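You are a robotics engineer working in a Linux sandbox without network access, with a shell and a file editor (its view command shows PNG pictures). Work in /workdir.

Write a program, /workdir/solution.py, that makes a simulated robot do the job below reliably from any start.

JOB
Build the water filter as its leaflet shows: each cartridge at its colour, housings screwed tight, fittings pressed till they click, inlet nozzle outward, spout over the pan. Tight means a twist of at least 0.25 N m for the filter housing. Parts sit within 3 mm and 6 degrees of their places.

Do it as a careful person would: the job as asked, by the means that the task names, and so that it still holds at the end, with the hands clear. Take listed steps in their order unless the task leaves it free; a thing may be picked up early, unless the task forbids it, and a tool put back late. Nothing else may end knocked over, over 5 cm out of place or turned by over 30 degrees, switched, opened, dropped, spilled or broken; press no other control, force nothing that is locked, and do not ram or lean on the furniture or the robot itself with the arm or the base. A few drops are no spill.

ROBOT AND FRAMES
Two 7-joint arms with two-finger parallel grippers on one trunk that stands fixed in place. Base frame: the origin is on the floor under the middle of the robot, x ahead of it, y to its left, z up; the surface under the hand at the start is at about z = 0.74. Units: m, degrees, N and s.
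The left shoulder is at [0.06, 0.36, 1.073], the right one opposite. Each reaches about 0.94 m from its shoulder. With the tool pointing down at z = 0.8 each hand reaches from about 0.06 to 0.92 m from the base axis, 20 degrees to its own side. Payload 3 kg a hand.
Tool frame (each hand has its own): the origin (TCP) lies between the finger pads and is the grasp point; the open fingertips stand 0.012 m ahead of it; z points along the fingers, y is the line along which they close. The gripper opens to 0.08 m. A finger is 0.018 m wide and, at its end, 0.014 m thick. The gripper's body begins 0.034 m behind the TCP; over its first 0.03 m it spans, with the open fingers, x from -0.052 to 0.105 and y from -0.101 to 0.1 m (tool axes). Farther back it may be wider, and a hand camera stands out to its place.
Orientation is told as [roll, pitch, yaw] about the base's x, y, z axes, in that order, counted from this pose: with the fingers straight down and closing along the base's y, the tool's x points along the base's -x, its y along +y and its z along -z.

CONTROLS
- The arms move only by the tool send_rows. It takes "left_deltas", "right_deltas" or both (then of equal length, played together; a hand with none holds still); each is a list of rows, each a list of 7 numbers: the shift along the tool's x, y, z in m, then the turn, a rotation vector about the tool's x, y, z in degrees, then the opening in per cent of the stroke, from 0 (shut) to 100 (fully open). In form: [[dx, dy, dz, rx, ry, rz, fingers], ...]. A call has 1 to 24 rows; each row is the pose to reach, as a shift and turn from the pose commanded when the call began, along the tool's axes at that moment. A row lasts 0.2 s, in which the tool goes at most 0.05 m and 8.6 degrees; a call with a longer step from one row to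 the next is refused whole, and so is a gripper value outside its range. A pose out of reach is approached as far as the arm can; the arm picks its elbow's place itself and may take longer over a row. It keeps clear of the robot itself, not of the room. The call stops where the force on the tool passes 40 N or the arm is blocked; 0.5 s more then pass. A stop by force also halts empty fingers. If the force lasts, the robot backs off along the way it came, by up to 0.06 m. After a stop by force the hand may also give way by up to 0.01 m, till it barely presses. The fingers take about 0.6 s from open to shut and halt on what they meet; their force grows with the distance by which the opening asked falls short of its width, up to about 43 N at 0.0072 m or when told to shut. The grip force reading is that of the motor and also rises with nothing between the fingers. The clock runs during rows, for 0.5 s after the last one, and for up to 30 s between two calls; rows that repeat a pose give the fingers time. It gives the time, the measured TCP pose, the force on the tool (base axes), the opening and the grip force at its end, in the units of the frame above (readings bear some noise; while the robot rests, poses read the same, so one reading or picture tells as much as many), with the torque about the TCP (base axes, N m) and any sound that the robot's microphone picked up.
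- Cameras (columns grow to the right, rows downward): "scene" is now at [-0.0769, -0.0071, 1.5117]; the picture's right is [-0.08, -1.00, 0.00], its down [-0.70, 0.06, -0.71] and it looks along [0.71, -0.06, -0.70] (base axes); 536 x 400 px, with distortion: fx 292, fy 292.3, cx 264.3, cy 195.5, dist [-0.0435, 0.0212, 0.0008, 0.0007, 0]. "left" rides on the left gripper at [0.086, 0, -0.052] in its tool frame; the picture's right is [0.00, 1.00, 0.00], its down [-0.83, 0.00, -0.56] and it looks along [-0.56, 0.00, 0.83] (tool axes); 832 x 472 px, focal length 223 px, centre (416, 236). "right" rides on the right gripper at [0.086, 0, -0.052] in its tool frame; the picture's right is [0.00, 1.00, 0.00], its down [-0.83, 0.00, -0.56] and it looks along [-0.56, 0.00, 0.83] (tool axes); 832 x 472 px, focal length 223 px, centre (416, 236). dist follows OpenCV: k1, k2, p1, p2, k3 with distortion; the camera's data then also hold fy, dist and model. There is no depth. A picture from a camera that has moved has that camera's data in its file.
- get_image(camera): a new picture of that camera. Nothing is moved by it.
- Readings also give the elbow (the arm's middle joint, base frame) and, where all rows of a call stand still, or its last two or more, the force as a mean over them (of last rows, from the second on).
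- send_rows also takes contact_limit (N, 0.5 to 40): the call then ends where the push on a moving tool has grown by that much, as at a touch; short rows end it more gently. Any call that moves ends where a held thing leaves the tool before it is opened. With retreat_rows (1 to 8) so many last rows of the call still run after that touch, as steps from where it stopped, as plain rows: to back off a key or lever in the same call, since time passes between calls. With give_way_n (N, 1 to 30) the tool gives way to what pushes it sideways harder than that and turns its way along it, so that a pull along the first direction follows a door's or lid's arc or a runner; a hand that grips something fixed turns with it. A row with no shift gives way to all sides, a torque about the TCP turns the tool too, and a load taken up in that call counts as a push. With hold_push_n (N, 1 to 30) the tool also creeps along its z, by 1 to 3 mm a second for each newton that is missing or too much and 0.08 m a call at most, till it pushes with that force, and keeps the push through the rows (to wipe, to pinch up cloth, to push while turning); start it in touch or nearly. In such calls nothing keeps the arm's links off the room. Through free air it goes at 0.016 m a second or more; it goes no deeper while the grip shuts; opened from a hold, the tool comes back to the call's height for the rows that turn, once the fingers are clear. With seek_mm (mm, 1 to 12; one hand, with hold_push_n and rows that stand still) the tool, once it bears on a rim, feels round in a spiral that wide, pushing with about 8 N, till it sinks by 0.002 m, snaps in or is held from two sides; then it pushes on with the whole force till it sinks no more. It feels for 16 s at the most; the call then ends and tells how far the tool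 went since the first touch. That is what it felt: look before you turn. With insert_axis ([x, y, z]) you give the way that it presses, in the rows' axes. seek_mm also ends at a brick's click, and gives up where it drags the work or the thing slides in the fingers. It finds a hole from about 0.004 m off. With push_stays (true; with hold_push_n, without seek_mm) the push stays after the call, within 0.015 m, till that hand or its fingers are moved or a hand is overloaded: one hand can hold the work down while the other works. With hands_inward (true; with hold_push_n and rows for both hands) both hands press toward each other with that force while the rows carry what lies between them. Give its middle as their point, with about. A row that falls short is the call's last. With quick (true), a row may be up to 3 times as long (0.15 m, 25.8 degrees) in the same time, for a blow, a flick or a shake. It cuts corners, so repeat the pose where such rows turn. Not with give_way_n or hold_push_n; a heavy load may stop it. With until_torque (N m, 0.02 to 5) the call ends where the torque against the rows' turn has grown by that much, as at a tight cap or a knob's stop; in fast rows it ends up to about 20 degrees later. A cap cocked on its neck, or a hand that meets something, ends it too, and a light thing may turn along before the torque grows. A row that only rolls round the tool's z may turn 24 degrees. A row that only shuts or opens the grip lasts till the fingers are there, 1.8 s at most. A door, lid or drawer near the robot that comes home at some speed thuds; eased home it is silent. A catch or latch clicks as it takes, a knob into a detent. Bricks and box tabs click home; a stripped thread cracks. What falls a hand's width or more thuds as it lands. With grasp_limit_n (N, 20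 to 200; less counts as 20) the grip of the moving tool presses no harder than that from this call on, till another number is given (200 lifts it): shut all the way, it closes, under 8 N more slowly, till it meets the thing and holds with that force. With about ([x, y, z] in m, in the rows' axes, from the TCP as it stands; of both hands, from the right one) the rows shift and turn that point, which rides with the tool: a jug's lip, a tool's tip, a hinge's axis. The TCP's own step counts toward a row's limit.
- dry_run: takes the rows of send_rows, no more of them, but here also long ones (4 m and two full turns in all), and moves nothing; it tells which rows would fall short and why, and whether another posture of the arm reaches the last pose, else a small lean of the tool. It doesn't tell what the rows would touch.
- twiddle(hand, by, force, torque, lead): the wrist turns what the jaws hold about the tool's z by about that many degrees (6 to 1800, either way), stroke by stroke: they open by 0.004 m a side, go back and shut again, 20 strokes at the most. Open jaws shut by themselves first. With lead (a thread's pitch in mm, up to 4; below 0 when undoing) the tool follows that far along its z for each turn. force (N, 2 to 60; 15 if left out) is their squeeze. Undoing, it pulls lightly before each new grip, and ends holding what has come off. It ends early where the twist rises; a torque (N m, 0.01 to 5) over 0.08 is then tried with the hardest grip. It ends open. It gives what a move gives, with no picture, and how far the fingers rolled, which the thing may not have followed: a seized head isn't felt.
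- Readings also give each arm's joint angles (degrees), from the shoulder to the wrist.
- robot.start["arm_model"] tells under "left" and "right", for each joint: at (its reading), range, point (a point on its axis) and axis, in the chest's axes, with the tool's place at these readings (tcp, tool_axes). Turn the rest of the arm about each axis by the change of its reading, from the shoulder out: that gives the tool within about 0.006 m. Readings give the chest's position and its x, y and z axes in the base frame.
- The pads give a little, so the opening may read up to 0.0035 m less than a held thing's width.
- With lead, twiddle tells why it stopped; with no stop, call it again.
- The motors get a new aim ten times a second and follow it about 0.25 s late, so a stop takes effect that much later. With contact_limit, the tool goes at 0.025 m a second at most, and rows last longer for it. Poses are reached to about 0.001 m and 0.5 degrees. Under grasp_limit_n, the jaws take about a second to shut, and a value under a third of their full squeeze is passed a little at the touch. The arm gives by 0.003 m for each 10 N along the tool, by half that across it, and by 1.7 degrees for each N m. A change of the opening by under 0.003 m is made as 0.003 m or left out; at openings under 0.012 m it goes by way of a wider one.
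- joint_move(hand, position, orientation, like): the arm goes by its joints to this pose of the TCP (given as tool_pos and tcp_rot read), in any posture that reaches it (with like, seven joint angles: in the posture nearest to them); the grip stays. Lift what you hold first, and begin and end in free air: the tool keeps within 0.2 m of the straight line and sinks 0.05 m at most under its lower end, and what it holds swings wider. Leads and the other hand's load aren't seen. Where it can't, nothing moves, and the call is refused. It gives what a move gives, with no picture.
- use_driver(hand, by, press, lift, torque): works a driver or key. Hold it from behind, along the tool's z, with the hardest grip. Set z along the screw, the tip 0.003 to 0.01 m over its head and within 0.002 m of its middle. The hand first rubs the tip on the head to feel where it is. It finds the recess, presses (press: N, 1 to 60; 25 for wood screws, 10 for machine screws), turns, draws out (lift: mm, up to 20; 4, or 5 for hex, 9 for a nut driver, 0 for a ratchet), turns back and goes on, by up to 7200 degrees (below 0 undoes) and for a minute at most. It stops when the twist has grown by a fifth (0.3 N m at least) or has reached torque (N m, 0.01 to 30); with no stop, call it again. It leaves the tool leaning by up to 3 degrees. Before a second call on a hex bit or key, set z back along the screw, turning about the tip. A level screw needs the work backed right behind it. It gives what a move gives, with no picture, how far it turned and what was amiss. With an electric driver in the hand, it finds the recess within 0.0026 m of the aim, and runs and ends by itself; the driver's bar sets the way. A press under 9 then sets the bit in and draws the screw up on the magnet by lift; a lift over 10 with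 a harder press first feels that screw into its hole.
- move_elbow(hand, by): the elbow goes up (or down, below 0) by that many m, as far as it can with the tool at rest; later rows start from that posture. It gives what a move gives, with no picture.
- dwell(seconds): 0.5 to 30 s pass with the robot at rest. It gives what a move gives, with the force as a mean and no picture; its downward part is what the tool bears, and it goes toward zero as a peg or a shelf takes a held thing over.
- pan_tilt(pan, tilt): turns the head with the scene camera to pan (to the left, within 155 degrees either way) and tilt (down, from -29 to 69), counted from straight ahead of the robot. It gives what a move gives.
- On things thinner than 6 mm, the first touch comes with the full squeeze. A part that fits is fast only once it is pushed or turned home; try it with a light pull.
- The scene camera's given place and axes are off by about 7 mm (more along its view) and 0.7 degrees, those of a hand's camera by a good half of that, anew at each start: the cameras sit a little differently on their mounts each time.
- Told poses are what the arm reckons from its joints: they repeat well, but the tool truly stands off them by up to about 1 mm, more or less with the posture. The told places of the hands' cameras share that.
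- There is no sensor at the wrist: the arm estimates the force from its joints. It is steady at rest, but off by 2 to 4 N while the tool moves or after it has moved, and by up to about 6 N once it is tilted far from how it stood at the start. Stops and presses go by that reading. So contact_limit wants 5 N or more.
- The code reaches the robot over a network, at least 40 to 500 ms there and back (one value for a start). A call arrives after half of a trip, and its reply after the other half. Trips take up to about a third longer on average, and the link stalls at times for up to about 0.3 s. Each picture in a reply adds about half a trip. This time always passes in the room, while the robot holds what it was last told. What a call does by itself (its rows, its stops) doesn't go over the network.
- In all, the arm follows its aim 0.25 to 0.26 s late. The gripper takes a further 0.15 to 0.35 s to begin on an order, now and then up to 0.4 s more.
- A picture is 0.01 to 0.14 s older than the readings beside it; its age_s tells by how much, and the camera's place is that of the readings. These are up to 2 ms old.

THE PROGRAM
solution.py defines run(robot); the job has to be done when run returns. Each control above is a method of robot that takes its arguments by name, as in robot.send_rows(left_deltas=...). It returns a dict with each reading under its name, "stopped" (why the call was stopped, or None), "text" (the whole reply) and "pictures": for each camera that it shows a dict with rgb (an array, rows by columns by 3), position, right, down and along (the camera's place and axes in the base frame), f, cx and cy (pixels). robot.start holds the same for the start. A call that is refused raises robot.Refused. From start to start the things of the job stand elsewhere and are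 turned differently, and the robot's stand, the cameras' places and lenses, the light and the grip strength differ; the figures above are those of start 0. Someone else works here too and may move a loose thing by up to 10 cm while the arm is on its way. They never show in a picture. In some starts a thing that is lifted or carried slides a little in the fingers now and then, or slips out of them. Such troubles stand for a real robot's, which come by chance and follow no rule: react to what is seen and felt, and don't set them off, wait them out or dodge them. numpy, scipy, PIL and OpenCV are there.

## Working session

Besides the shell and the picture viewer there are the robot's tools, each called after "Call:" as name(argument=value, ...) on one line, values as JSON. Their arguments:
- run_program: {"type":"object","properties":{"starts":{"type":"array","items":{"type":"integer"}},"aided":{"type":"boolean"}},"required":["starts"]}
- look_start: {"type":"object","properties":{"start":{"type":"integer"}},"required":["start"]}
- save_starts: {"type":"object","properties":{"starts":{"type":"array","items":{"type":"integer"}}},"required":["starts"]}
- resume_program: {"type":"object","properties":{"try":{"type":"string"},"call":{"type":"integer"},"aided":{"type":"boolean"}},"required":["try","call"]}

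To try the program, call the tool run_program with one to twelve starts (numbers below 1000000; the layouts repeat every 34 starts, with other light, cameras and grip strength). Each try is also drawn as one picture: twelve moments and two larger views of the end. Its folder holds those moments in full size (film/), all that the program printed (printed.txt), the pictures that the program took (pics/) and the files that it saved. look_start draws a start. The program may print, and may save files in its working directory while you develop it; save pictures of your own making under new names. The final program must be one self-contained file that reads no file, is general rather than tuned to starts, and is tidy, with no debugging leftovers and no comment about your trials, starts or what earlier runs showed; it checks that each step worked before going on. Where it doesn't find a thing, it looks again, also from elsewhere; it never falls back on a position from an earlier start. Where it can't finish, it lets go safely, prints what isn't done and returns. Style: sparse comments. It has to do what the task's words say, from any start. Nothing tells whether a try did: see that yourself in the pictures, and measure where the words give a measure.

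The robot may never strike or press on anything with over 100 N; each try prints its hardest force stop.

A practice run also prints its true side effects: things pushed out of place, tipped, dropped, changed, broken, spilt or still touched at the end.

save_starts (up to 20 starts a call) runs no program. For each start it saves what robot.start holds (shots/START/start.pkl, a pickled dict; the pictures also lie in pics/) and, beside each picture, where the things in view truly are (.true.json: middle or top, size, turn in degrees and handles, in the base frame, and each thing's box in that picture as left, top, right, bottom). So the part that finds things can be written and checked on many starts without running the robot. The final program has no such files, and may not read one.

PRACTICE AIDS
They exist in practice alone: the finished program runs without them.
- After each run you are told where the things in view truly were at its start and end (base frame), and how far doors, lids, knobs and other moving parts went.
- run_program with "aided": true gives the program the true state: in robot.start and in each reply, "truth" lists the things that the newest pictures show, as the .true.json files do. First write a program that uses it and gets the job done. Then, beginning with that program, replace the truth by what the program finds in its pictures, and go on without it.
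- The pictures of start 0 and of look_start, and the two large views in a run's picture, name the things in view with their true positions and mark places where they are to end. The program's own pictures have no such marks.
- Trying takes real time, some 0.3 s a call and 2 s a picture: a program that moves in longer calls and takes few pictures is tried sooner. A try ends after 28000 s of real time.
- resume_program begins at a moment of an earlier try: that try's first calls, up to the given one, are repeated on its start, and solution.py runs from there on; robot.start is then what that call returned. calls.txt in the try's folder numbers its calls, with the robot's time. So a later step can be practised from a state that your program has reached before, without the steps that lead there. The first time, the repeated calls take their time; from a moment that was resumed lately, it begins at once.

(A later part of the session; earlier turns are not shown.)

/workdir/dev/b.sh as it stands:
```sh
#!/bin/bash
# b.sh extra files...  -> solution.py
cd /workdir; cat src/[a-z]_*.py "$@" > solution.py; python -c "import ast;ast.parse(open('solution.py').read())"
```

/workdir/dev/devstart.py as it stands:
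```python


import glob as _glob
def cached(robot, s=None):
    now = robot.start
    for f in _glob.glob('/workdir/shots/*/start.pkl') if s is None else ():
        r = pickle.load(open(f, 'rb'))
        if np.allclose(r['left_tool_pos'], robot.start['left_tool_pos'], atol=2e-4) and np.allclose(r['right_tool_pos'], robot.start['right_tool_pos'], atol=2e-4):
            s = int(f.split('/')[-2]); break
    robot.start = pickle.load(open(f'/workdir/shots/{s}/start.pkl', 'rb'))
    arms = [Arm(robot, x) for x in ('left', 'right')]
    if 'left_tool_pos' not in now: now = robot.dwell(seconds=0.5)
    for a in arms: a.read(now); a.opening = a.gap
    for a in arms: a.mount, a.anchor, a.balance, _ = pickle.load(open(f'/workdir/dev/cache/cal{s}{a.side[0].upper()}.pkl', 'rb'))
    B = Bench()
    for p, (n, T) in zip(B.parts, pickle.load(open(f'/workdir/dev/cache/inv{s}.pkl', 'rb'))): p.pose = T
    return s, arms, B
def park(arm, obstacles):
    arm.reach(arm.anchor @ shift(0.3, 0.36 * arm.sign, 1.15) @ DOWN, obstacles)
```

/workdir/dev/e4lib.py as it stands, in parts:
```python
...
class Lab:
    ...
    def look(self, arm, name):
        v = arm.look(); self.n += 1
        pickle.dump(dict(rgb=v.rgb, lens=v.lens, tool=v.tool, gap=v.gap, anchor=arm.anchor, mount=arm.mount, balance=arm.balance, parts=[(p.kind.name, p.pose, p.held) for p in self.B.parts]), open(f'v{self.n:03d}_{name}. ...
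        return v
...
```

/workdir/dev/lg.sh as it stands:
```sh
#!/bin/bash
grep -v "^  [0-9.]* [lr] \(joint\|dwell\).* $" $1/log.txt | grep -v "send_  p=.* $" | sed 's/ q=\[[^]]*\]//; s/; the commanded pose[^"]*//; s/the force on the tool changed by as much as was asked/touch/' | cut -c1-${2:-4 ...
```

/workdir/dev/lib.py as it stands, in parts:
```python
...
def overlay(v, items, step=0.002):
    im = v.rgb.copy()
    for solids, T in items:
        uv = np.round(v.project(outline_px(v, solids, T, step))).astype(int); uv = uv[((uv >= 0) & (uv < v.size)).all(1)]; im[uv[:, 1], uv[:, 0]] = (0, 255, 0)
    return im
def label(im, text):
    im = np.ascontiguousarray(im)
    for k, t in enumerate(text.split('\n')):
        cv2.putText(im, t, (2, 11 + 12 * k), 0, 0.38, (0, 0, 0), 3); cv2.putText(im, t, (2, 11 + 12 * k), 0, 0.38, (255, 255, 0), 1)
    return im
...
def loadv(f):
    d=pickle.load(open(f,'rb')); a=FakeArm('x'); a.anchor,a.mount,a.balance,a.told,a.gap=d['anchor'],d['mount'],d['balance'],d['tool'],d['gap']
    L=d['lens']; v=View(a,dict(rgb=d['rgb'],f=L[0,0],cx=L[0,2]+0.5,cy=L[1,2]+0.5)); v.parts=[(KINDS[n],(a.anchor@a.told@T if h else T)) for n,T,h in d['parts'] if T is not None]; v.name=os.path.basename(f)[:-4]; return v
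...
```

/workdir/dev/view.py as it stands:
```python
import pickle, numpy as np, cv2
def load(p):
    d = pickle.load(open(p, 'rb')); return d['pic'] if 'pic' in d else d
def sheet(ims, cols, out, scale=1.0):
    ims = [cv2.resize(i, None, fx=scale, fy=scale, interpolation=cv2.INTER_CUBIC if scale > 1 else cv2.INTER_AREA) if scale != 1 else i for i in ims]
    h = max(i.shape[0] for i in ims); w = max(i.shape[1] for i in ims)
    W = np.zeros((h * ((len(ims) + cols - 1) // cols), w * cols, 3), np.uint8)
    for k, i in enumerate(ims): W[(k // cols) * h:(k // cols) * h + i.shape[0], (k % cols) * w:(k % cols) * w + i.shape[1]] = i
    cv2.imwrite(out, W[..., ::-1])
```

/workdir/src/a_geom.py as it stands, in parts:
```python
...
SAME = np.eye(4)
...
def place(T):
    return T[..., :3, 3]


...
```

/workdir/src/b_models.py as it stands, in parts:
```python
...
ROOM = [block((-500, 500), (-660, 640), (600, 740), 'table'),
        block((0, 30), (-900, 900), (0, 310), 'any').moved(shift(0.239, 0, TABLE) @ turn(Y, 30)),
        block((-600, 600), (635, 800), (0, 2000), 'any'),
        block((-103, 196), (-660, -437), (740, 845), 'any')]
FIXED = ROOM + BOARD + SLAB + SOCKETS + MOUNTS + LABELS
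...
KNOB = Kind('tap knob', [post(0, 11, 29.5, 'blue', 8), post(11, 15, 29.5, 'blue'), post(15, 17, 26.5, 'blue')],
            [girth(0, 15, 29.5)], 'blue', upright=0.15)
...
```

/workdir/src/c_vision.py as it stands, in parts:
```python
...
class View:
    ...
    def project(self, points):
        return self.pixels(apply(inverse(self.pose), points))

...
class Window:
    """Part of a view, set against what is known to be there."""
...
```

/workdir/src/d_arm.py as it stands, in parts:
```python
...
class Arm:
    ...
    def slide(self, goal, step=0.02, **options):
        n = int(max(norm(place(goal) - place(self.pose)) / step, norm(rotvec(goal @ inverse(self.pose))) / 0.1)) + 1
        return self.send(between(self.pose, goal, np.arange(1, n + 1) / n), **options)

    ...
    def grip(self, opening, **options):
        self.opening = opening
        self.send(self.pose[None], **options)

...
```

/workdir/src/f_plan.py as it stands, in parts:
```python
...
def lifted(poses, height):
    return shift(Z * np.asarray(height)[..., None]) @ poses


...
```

```bash
cd /workdir; for d in $(ls -d runs/* | tail -2); do echo $d; dev/lg.sh $d 300 | grep -v "contact_limit.* $\|hold_push.* $"; done; grep -oh "fk=[0-9.]*" runs/012*/log.txt | sort -t= -k2 -n | tail -2
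```

```text
runs/012_start15
===== sieve
PLAN inlet sieve 1.7 left w 11 gap 27 lean 2,0 tcp [0.0, 0.0, 11.6] 4.2s
HOVER [16.0, -253.1, 763.4] [16.3, -252.9, 763.4] q 0.66 fill 0.88 [4.000e-04 4.042e-01]
GRIP gap 9.9 width 11.0
INHAND [-0.1, 0.2, 11.4] [0.0, 0.1, 11.6] [ 0.1  0.6 -0. ] q 0.67 fill 0.77
INHAND [0.0, 0.1, 11.6] [0.3, 0.0, 11.9] [ 0.   0.4 -0. ] q 0.71 fill 0.76
BASE [-0.4  0.2 -0.4  0.3 -0.8  0.4] 0.69
AT start [-0.1  0.1 14.8] [-0.2  0.5  0.6]
  40.3 l send_ {'contact_limit': 5} p=[-50.2, 149.5, 806.1] F=[0.0, 0.6, 1.6] gap=10.2 STOP ["stopped in row 13 (left hand): touch"]
AT touch [-0.2 -0.4  0.2] [0.  0.6 1.6]
AT push 5 {} [-0.1 -0.4  0.1] [-0.8  0.8  4.2]
AT push 10 {} [-0.  -0.4  0.1] [-3.2  1.3 11. ]
CHECK inlet sieve off [-0.   0.1 -1.8] turn 0.7 q 0.69 fill 0.88
===== valve
TROUBLE no plan
===== elbow
PLAN inlet elbow 0.8 right w 27 gap 43 lean 16,15 tcp [-1.5, -3.7, 9.8] 4.5s
HOVER [50.1, -250.1, 769.6] [49.8, -249.3, 769.4] q 0.70 fill 0.86 [0.0008 0.4253]
GRIP gap 26.4 width 27.0
INHAND [-1.7, 0.1, 9.8] [-2.4, -0.0, 10.1] [-0.  -0.4 -0.1] q 0.64 fill 0.71
INHAND [-2.4, -0.0, 10.1] [-2.3, -0.1, 10.1] [0.1 0.2 0.2] q 0.62 fill 0.63
BASE [-0.1  0.  -0.2 -0.5 -1.  -1. ] 0.69
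AT start [ 0.3  0.1 30.1] [ 0.3  1.2 -0.9]
  103.5 r send_ {'contact_limit': 5} p=[-51.2, 146.4, 810.1] F=[0.3, 0.4, -0.7] gap=26.4 STOP ["stopped in row 24 (right hand): touch"]
AT touch [0.7 0.8 0.9] [ 0.3  0.4 -0.7]
AT push 8 {} [0.8 1.  0.8] [ 0.4 -0.3  7.5]
AT push 14 {} [0.9 1.3 0.6] [-1.8 -2.9 13.5]
  110.9 r send_ {'hold_push_n': 20, 'insert_axis': [0.264, -0.003, 0.964]} p=[-51.5, 146.5, 808.8] F=[-9.2, -10.0, 21.2] gap=26.4 ['heard: snap']
AT push 20 {} [ 0.5  1.  -0.3] [ -9.2 -10.   21.2]
AT push 25 {} [ 0.6  1.1 -0.4] [-10.2 -11.   24.8]
AT push 30 {} [ 1.2  1.5 -1.1] [-10.  -12.5  29.6]
CHECK inlet elbow off [ 0.4  0.1 -0.1] turn 0.9 q 0.66 fill 0.93
===== knob
PLAN tap knob 1.8 right w 30 gap 46 lean 30,30 tcp [0.0, 0.0, 9.0] 1.0s
runs/012_start8
===== ring0
TROUBLE no plan
===== ring1
TROUBLE no plan
===== ring2
TROUBLE no plan
===== cart0
PLAN sediment cartridge 0.1 left w 32 gap 48 lean 0,0 tcp [0.0, 0.0, 31.3] 6.3s
HOVER [23.6, 296.7, 797.4] [24.3, 296.0, 797.7] q 0.66 fill 0.84 [0.0011 0.7829]
GRIP gap 31.9 width 32.0
INHAND [-0.6, 0.7, 31.2] [0.2, 0.3, 30.9] [-0.  -0.6 -0. ] q 0.70 fill 0.63
INHAND [0.2, 0.3, 30.9] [0.4, 0.3, 30.9] [ 0.   0.1 -0. ] q 0.70 fill 0.63
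BASE [-0.3  0.  -0.1  0.6 -1.7 -0.4] 0.75
AT start [-0.2 -0.5 22.4] [ 1.7 -3.4 -0.1]
  48.1 l send_ {'contact_limit': 5} p=[40.0, 125.0, 870.9] F=[2.8, -0.1, 0.0] gap=31.9 STOP ["stopped in row 16 (left hand): touch"]
AT touch [0.6 0.1 0.8] [ 2.8 -0.1  0. ]
AT push 8 {} [0.8 0.  0.7] [2.3 1.6 8. ]
AT push 20 {} [2.2 0.  0.7] [-1.2  3.2 19.6]
CHECK sediment cartridge off [ 1.1 -0.1  1.3] turn 0.4 q 0.64 fill 0.82
===== cart1
PLAN carbon cartridge 0.2 left w 32 gap 48 lean 1,0 tcp [0.0, 0.0, -36.1] 5.8s
HOVER [39.8, 228.8, 797.9] [41.3, 229.6, 798.5] q 0.84 fill 0.83 [1.8000e-03 1.8875e+00]
GRIP gap 31.3 width 32.0
INHAND [0.3, 0.4, 36.7] [0.0, 0.3, 36.6] [-0.7 -0.6 -0. ] q 0.75 fill 0.79
INHAND [0.0, 0.3, 36.6] [-0.1, 0.3, 36.6] [-0.1  0.  -0. ] q 0.81 fill 0.83
BASE [-0.2  0.2 -0.1  0.6  0.2  0.4] 0.82
AT start [-0.3  0.2 21.8] [1.2 0.2 2.3]
  106.6 l send_ {'contact_limit': 5} p=[40.0, 40.4, 877.3] F=[2.6, -0.6, 0.4] gap=31.3 STOP ["stopped in row 18 (left hand): touch"]
AT touch [0.2 0.5 1.5] [ 2.6 -0.6  0.4]
AT push 8 {} [0.2 0.4 1.4] [ 1.5 -0.1  7.2]
AT push 20 {} [1.  0.4 1. ] [-0.2  1.7 18.6]
CHECK carbon cartridge off [0.3 1.  1.8] turn 1.2 q -0.00 fill -0.82
===== cart2
PLAN mineral cartridge 0.2 left w 32 gap 48 lean 1,0 tcp [0.0, 0.0, 26.5] 7.4s
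HOVER [30.8, 383.8, 798.2] [32.3, 385.3, 798.6] q 0.84 fill 0.87 [0.0021 1.9488]
GRIP gap 32.5 width 32.0
INHAND [0.0, -0.5, 26.7] [0.1, -0.4, 27.5] [ 0.2  0.1 -0. ] q 0.75 fill 0.81
INHAND [0.1, -0.4, 27.5] [0.2, -0.4, 27.6] [-0.   0.1  0. ] q 0.76 fill 0.80
BASE [-0.3 -0.2  0.1  0.1  0.3 -0.9] 0.72
AT start [ 0.3 -0.1 21.8] [ 1.  -0.6  0. ]
  165.2 l send_ {'contact_limit': 5} p=[40.8, -44.7, 867.8] F=[0.6, 0.3, 1.1] gap=32.5 STOP ["stopped in row 16 (left hand): touch"]
AT touch [0.8 0.5 1. ] [0.6 0.3 1.1]
AT push 8 {} [1.1 0.3 0.9] [-1.4  3.5  7.5]
AT push 20 {} [1.1 0.3 1. ] [-3.5  7.3 19.7]
CHECK mineral cartridge off [0.5 0.5 1.3] turn 0.4 q 0.70 fill 0.89
fk=1.6
fk=1.7
```

```bash
cd /workdir; export OMP_NUM_THREADS=1 OPENBLAS_NUM_THREADS=1; grep -A16 "AT push 8 {} .0.2 0.4 1.4" runs/012_start8/log.txt | cut -c1-150; python - <<'E'
import sys; sys.path.insert(0,'dev')
from lib import *
V=[loadv(f) for f in sorted(glob.glob('runs/012_start8/v*.pkl'))]
sheet([label(v.rgb,v.name) for v in V[7:10]+V[13:14]],2,'/tmp/a.png',0.9)
E
```

```text
AT push 8 {} [0.2 0.4 1.4] [ 1.5 -0.1  7.2]
  111.3 l send_ {'hold_push_n': 20} p=[40.8, 40.4, 876.8] F=[-0.2, 1.7, 18.6] gap=31.3 q=[24, 42, 9, 85, -9, 53, -96] 
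AT push 20 {} [1.  0.4 1. ] [-0.2  1.7 18.6]
  113.1 l send_  p=[40.8, 40.4, 876.8] F=[1.4, -1.5, -0.2] gap=39.1 q=[24, 42, 10, 85, -9, 53, -96] 
  114.5 l send_  p=[39.0, 39.8, 914.8] F=[1.6, -1.5, -1.3] gap=39.1 q=[24, 39, 10, 85, -8, 57, -96] 
  115.9 l joint  p=[49.0, 51.2, 924.9] F=[-0.1, -0.8, 0.7] gap=39.1 q=[24, 38, 8, 85, -6, 57, -86] dq=1 fk=0.9 
  117.1 l dwell  p=[48.9, 51.4, 923.8] F=[-1.4, -1.5, 0.5] gap=39.1 q=[24, 38, 8, 85, -6, 57, -86] 
  120.4 l joint  p=[-46.2, 2.6, 923.8] F=[1.0, -0.8, 0.7] gap=39.1 q=[30, 30, 9, 100, -6, 51, -48] dq=0 fk=1.2 
  121.6 l dwell  p=[-46.1, 2.7, 923.8] F=[1.1, -0.7, 0.7] gap=39.1 q=[30, 30, 9, 100, -6, 51, -48] 
CHECK carbon cartridge off [0.3 1.  1.8] turn 1.2 q -0.00 fill -0.82
===== cart2
PLAN mineral cartridge 0.2 left w 32 gap 48 lean 1,0 tcp [0.0, 0.0, 26.5] 7.4s
  130.8 l send_  p=[-46.1, 2.7, 923.8] F=[1.1, -0.8, 0.8] gap=48.0 q=[30, 30, 9, 100, -6, 51, -48] 
  133.4 l joint  p=[30.1, 383.4, 920.5] F=[2.0, 0.0, 0.7] gap=48.0 q=[-2, 19, 5, 117, -4, 44, -104] dq=3 fk=0.7 
  134.8 l send_  p=[30.9, 383.2, 864.6] F=[1.4, -1.9, 0.8] gap=48.0 q=[0, 25, 3, 117, -4, 37, -105] 
  136.0 l dwell  p=[30.9, 383.3, 864.2] F=[-0.2, -2.5, 0.9] gap=48.0 q=[0, 25, 3, 117, -4, 37, -105] 
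HOVER [30.8, 383.8, 798.2] [32.3, 385.3, 798.6] q 0.84 fill 0.87 [0.0021 1.9488]
```

View /tmp/a.png

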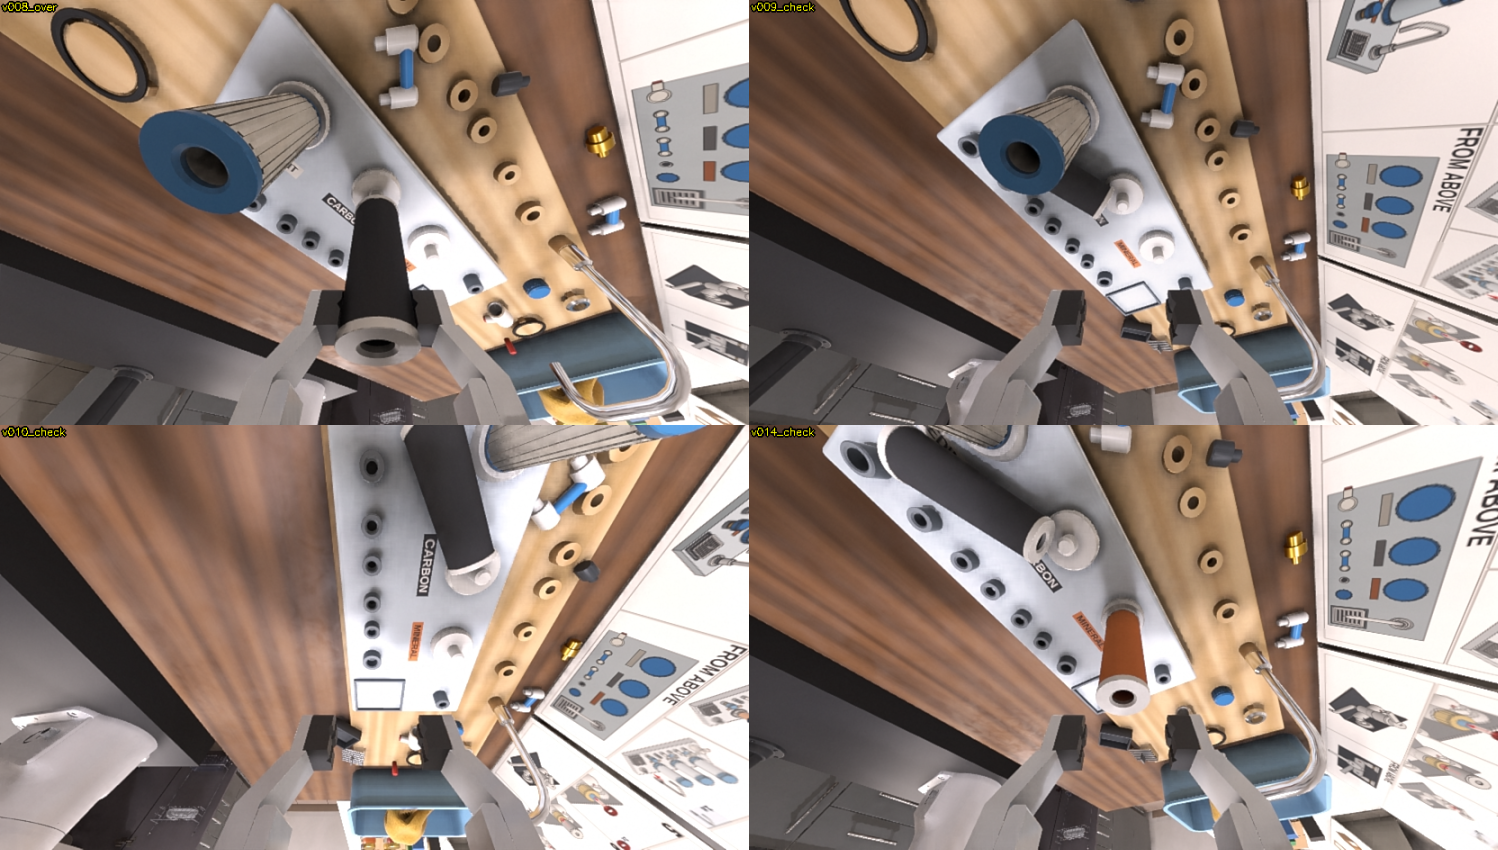

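```bash
cd /workdir; for r in runs/012_start8 runs/012_start15; do grep -A3 "AT push \(20 {} .[12]\|10\|30\)" $r/log.txt | cut -c1-130; done; grep -A4 "^GRIP" runs/012_start8/log.txt | cut -c1-130 | head -20; cat runs/012_start8/printed.txt | head
```

```text
AT push 20 {} [2.2 0.  0.7] [-1.2  3.2 19.6]
  54.9 l send_  p=[41.5, 124.9, 870.7] F=[0.7, -1.0, 1.5] gap=38.7 q=[18, 36, 9, 98, -7, 46, -106] 
  56.3 l send_  p=[39.5, 125.3, 909.3] F=[1.8, -1.1, -1.3] gap=38.7 q=[17, 32, 9, 98, -7, 50, -107] 
  57.8 l joint  p=[52.4, 130.2, 922.8] F=[0.7, -2.6, 0.3] gap=38.7 q=[17, 32, 9, 95, -6, 53, -122] dq=2 fk=0.3 
--
AT push 20 {} [1.  0.4 1. ] [-0.2  1.7 18.6]
  113.1 l send_  p=[40.8, 40.4, 876.8] F=[1.4, -1.5, -0.2] gap=39.1 q=[24, 42, 10, 85, -9, 53, -96] 
  114.5 l send_  p=[39.0, 39.8, 914.8] F=[1.6, -1.5, -1.3] gap=39.1 q=[24, 39, 10, 85, -8, 57, -96] 
  115.9 l joint  p=[49.0, 51.2, 924.9] F=[-0.1, -0.8, 0.7] gap=39.1 q=[24, 38, 8, 85, -6, 57, -86] dq=1 fk=0.9 
--
AT push 20 {} [1.1 0.3 1. ] [-3.5  7.3 19.7]
  172.4 l send_  p=[40.9, -44.8, 867.9] F=[1.0, -1.1, 0.3] gap=38.7 q=[31, 53, 9, 68, -8, 59, -80] 
  173.8 l send_  p=[40.2, -45.5, 905.6] F=[1.6, -1.8, 0.5] gap=38.7 q=[31, 50, 9, 68, -8, 62, -80] 
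  175.1 l joint  p=[48.5, -33.9, 923.4] F=[0.6, -0.4, -0.3] gap=38.7 q=[30, 49, 9, 66, -7, 65, -80] dq=2 fk=1.1 
AT push 10 {} [-0.  -0.4  0.1] [-3.2  1.3 11. ]
  47.5 l send_  p=[-50.1, 149.5, 806.0] F=[-0.3, 0.3, 0.8] gap=18.2 q=[4, 24, 3, 133, -3, 22, -24] 
  48.9 l send_  p=[-50.0, 149.5, 852.2] F=[-0.2, -1.0, -1.9] gap=18.2 q=[4, 17, 4, 134, -2, 28, -24] 
  50.2 l joint  p=[-43.3, 142.9, 838.9] F=[-0.4, 0.0, 0.7] gap=18.2 q=[5, 20, 3, 131, -2, 29, -20] dq=1 fk=1.3 
--
AT push 30 {} [ 1.2  1.5 -1.1] [-10.  -12.5  29.6]
  118.4 r send_  p=[-50.8, 147.0, 807.9] F=[0.9, 1.0, -1.2] gap=34.3 q=[47, 68, 6, 55, -2, 42, -17] 
  120.0 r send_  p=[-51.1, 146.7, 836.9] F=[0.1, 1.1, 0.7] gap=34.3 q=[47, 65, 6, 54, -2, 47, -17] 
  121.5 r send_  p=[-51.5, 146.7, 859.1] F=[1.8, -1.4, -0.7] gap=34.3 q=[47, 63, 7, 55, -2, 48, -17] 
GRIP gap 31.9 width 32.0
  29.3 l send_  p=[24.5, 296.9, 840.7] F=[-0.5, -2.3, -0.9] gap=31.9 q=[5, 29, 6, 115, -4, 36, -118] 
  30.4 l send_  p=[24.1, 296.3, 869.0] F=[1.1, -0.4, -1.8] gap=31.9 q=[4, 26, 7, 115, -4, 39, -118] 
  31.7 l dwell  p=[24.1, 296.1, 869.1] F=[1.6, -0.3, -1.7] gap=31.9 q=[4, 26, 7, 115, -4, 39, -118] 
INHAND [-0.6, 0.7, 31.2] [0.2, 0.3, 30.9] [-0.  -0.6 -0. ] q 0.70 fill 0.63
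--
GRIP gap 31.3 width 32.0
  84.1 l send_  p=[41.9, 230.2, 847.1] F=[1.6, -0.2, -0.7] gap=31.3 q=[8, 33, 9, 107, -6, 41, -123] 
  85.3 l send_  p=[41.8, 230.1, 875.1] F=[0.0, -2.1, -0.9] gap=31.3 q=[7, 30, 10, 107, -6, 44, -124] 
  86.5 l dwell  p=[41.7, 230.1, 874.7] F=[-0.3, -1.0, -0.1] gap=31.3 q=[8, 30, 10, 107, -6, 44, -123] 
INHAND [0.3, 0.4, 36.7] [0.0, 0.3, 36.6] [-0.7 -0.6 -0. ] q 0.75 fill 0.79
--
GRIP gap 32.5 width 32.0
  143.5 l send_  p=[33.5, 385.8, 838.0] F=[0.8, 1.2, -1.9] gap=32.5 q=[-2, 29, 4, 116, -2, 35, -107] 
  144.8 l send_  p=[31.7, 385.0, 864.0] F=[0.6, -1.6, -1.4] gap=32.5 q=[-2, 26, 5, 116, -2, 38, -106] 
  146.0 l dwell  p=[31.9, 385.1, 864.2] F=[0.5, -1.5, -1.0] gap=32.5 q=[-2, 26, 5, 116, -2, 38, -107] 
INHAND [0.0, -0.5, 26.7] [0.1, -0.4, 27.5] [ 0.2  0.1 -0. ] q 0.75 fill 0.81
```

```bash
cd /workdir; grep -n " 111.3 s" runs/012_start8/calls.txt; cat > dev/e7.py <<'E'


def run(robot):
    L = Lab(robot, 8, '/workdir/runs/012_start8/v008_over.pkl')
    for p in L.B.parts: p.held = False
    a = L.arms[0]; L.look(a, 'pushed')
    a.grip(0.039); L.look(a, 'open')
    for k in range(4):
        a.slide(lifted(a.pose, 0.006), 0.003); L.look(a, f'up{k}')
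E
dev/b.sh dev/devlog.py dev/devstart.py dev/e4lib.py dev/e7.py
```

```text
61:61 111.3 s send_rows
```

Call:
resume_program(try="runs/012_start8", call=61)

```text
start 8: the program ran to its end; ended at 130 s after 17 calls; force stops 0; side effects: none; picture: runs/013_start8/film.png
truly, at the start (base frame, m): sealing ring middle [0.583, 0.285, 0.76], turned -90.0 degrees; sediment cartridge middle [0.652, 0.242, 0.796], turned -165.0 degrees; sealing ring middle [0.583, 0.195, 0.76], turned -90.0 degrees; carbon cartridge middle [0.668, 0.174, 0.796], turned -90.0 degrees; sealing ring middle [0.678, -0.42, 0.76], turned -90.0 degrees; mineral cartridge middle [0.659, 0.329, 0.796], turned 134.0 degrees; inlet sieve middle [0.628, -0.454, 0.762], turned -22.0 degrees; drip pan middle [0.519, -0.331, 0.755], turned -127.0 degrees; drip grid middle [0.537, -0.416, 0.757], turned -6.0 degrees; spout collar middle [0.763, -0.385, 0.762], turned -90.0 degrees; filter housing middle [0.788, 0.31, 0.775], turned 0.0 degrees; filter housing middle [0.765, 0.222, 0.809], turned -90.0 degrees; filter housing middle [0.765, 0.134, 0.809], turned -90.0 degrees; link tube middle [0.838, -0.241, 0.747], turned 79.0 degrees; link tube middle [0.741, 0.042, 0.756], turned 54.0 degrees; inlet elbow middle [0.652, -0.333, 0.76], turned -1.0 degrees
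truly, at the end (base frame, m): sealing ring middle [0.583, 0.285, 0.76], turned -90.0 degrees; sediment cartridge middle [0.667, 0.069, 0.838], turned -170.0 degrees; sealing ring middle [0.583, 0.195, 0.76], turned -90.0 degrees; carbon cartridge middle [0.668, -0.016, 0.838], turned -81.0 degrees; sealing ring middle [0.678, -0.42, 0.76], turned -90.0 degrees; mineral cartridge middle [0.659, 0.329, 0.796], turned 134.0 degrees; inlet sieve middle [0.628, -0.454, 0.762], turned -22.0 degrees; drip pan middle [0.519, -0.331, 0.755], turned -127.0 degrees; drip grid middle [0.537, -0.416, 0.757], turned -6.0 degrees; spout collar middle [0.763, -0.385, 0.762], turned -90.0 degrees; filter housing middle [0.788, 0.31, 0.775], turned 0.0 degrees; filter housing middle [0.765, 0.222, 0.809], turned -90.0 degrees; filter housing middle [0.765, 0.134, 0.809], turned -90.0 degrees; link tube middle [0.838, -0.241, 0.747], turned 79.0 degrees; link tube middle [0.741, 0.042, 0.756], turned 54.0 degrees; inlet elbow middle [0.652, -0.333, 0.76], turned -1.0 degrees
```

```bash
cd /workdir; export OMP_NUM_THREADS=1; d=$(ls -d runs/* | tail -1); cut -c1-200 $d/log.txt; python - $d <<'E'
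import sys; sys.path.insert(0,'dev')
from lib import *
V=[loadv(f) for f in sorted(glob.glob(sys.argv[1]+'/v*.pkl'))]
sheet([label(v.rgb[130:,270:560],v.name) for v in V],6,'/tmp/a.png',0.95)
E
```

```text
  112.5 l dwell  p=[39.4, 39.6, 876.7] F=[-0.3, 1.9, 18.6] gap=31.3 q=[24, 42, 9, 85, -9, 53, -96] 
  115.2 l send_  p=[39.5, 39.6, 876.7] F=[0.2, -1.2, 1.8] gap=39.1 q=[24, 42, 10, 85, -9, 53, -96] 
  116.5 l dwell  p=[39.5, 39.6, 876.7] F=[0.2, -1.1, 1.7] gap=39.1 q=[24, 42, 10, 85, -9, 53, -96] 
  118.3 l send_  p=[37.7, 38.9, 871.3] F=[0.7, -0.5, -1.1] gap=39.1 q=[24, 43, 10, 86, -9, 53, -96] 
  119.6 l dwell  p=[37.7, 38.9, 871.1] F=[0.5, -0.6, -0.9] gap=39.1 q=[24, 43, 10, 86, -9, 53, -96] 
  121.6 l send_  p=[37.4, 39.2, 877.1] F=[0.6, -1.8, -0.5] gap=39.1 q=[24, 42, 10, 86, -9, 53, -96] 
  122.9 l dwell  p=[37.4, 39.2, 877.0] F=[0.6, -1.8, -0.4] gap=39.1 q=[24, 42, 10, 86, -9, 53, -96] 
  124.7 l send_  p=[37.4, 39.0, 883.1] F=[2.9, -1.4, 0.0] gap=39.1 q=[24, 42, 10, 86, -9, 54, -96] 
  126.0 l dwell  p=[37.3, 39.0, 883.0] F=[2.7, -1.4, -0.2] gap=39.1 q=[24, 42, 10, 86, -9, 54, -96] 
  128.4 l send_  p=[37.6, 39.1, 888.4] F=[2.5, -0.8, -0.6] gap=39.1 q=[24, 41, 10, 86, -9, 54, -96] 
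  129.7 l dwell  p=[37.6, 39.1, 888.4] F=[2.3, -0.4, -0.4] gap=39.1 q=[24, 41, 10, 86, -9, 54, -96] 
```

View /tmp/a.png

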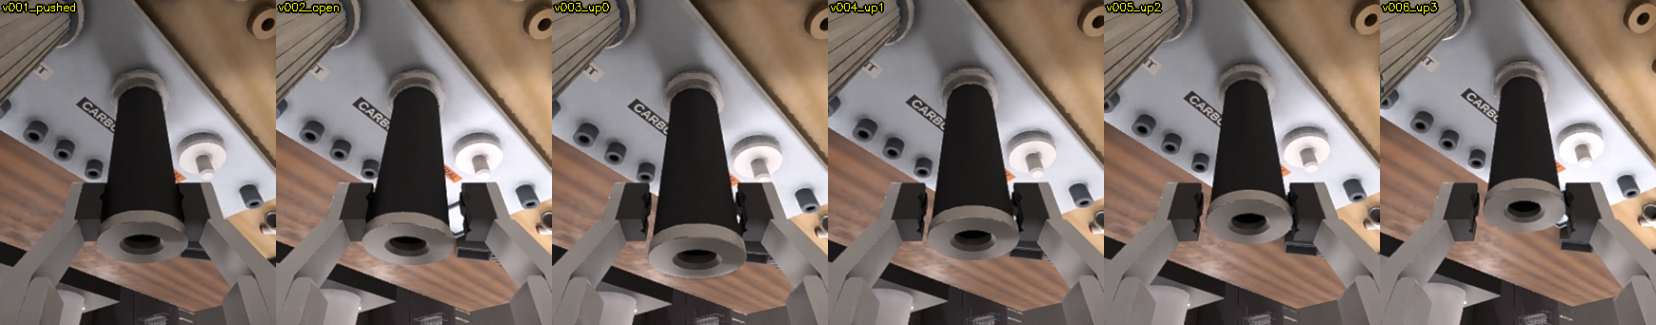

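```bash
cd /workdir; export OMP_NUM_THREADS=1
python - <<'E'
import sys; sys.path.insert(0,'dev')
from lib import *
V=[loadv(f) for f in sorted(glob.glob('runs/012_start15/v*.pkl'))]
v=V[-1]; print(v.name,place(v.pose))
T=[T for k,T in v.parts if k is KNOB][0]; print(place(T),v.project(place(T)[None]))
w=Window(v,FIXED,place(T),0.03); print(w.lo,w.hi,w.depth.min(),w.depth.max())
sheet([overlay(v,[(KNOB.solids,T),(ROOM[3:],SAME)]),V[-2].rgb],2,'/tmp/a.png',0.9)
E
```

```text
v011_hover [ 0.097 -0.458  0.896]
[ 0.109 -0.412  0.758] [[411.724 292.962]]
[339 234] [480 380] 0.050995683859089404 0.15615106186602104
```

View /tmp/a.png

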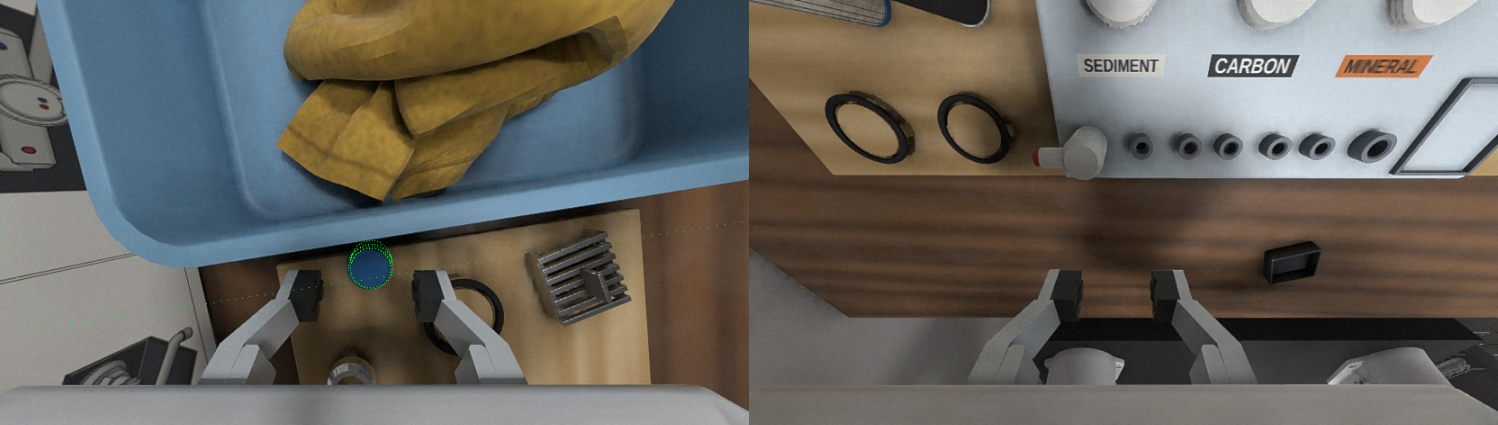

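```bash
cd /workdir; wc -l src/*.py dev/*.py; cat dev/b.sh
```

```text
   231 src/a_geom.py
   138 src/b_models.py
   378 src/c_vision.py
   230 src/d_arm.py
    55 src/e_bench.py
   141 src/f_plan.py
    73 dev/arm0.py
    44 dev/ba.py
    43 dev/base.py
    10 dev/data.py
    14 dev/data7.py
    19 dev/devlog.py
    19 dev/devstart.py
    52 dev/dims.py
    22 dev/e1.py
    57 dev/e2.py
    31 dev/e3.py
    22 dev/e4.py
   107 dev/e4lib.py
    14 dev/e5.py
    17 dev/e6.py
     9 dev/e7.py
    36 dev/fitparts.py
   181 dev/geom.py
    27 dev/inv.py
    71 dev/lib.py
    32 dev/m1.py
    11 dev/m2.py
    38 dev/m3.py
    10 dev/m4.py
     6 dev/m5.py
    64 dev/meas.py
    32 dev/plan_t.py
     9 dev/view.py
  2243 total
#!/bin/bash
# b.sh extra files...  -> solution.py
cd /workdir; cat src/[a-z]_*.py "$@" > solution.py; python -c "import ast;ast.parse(open('solution.py').read())"
```

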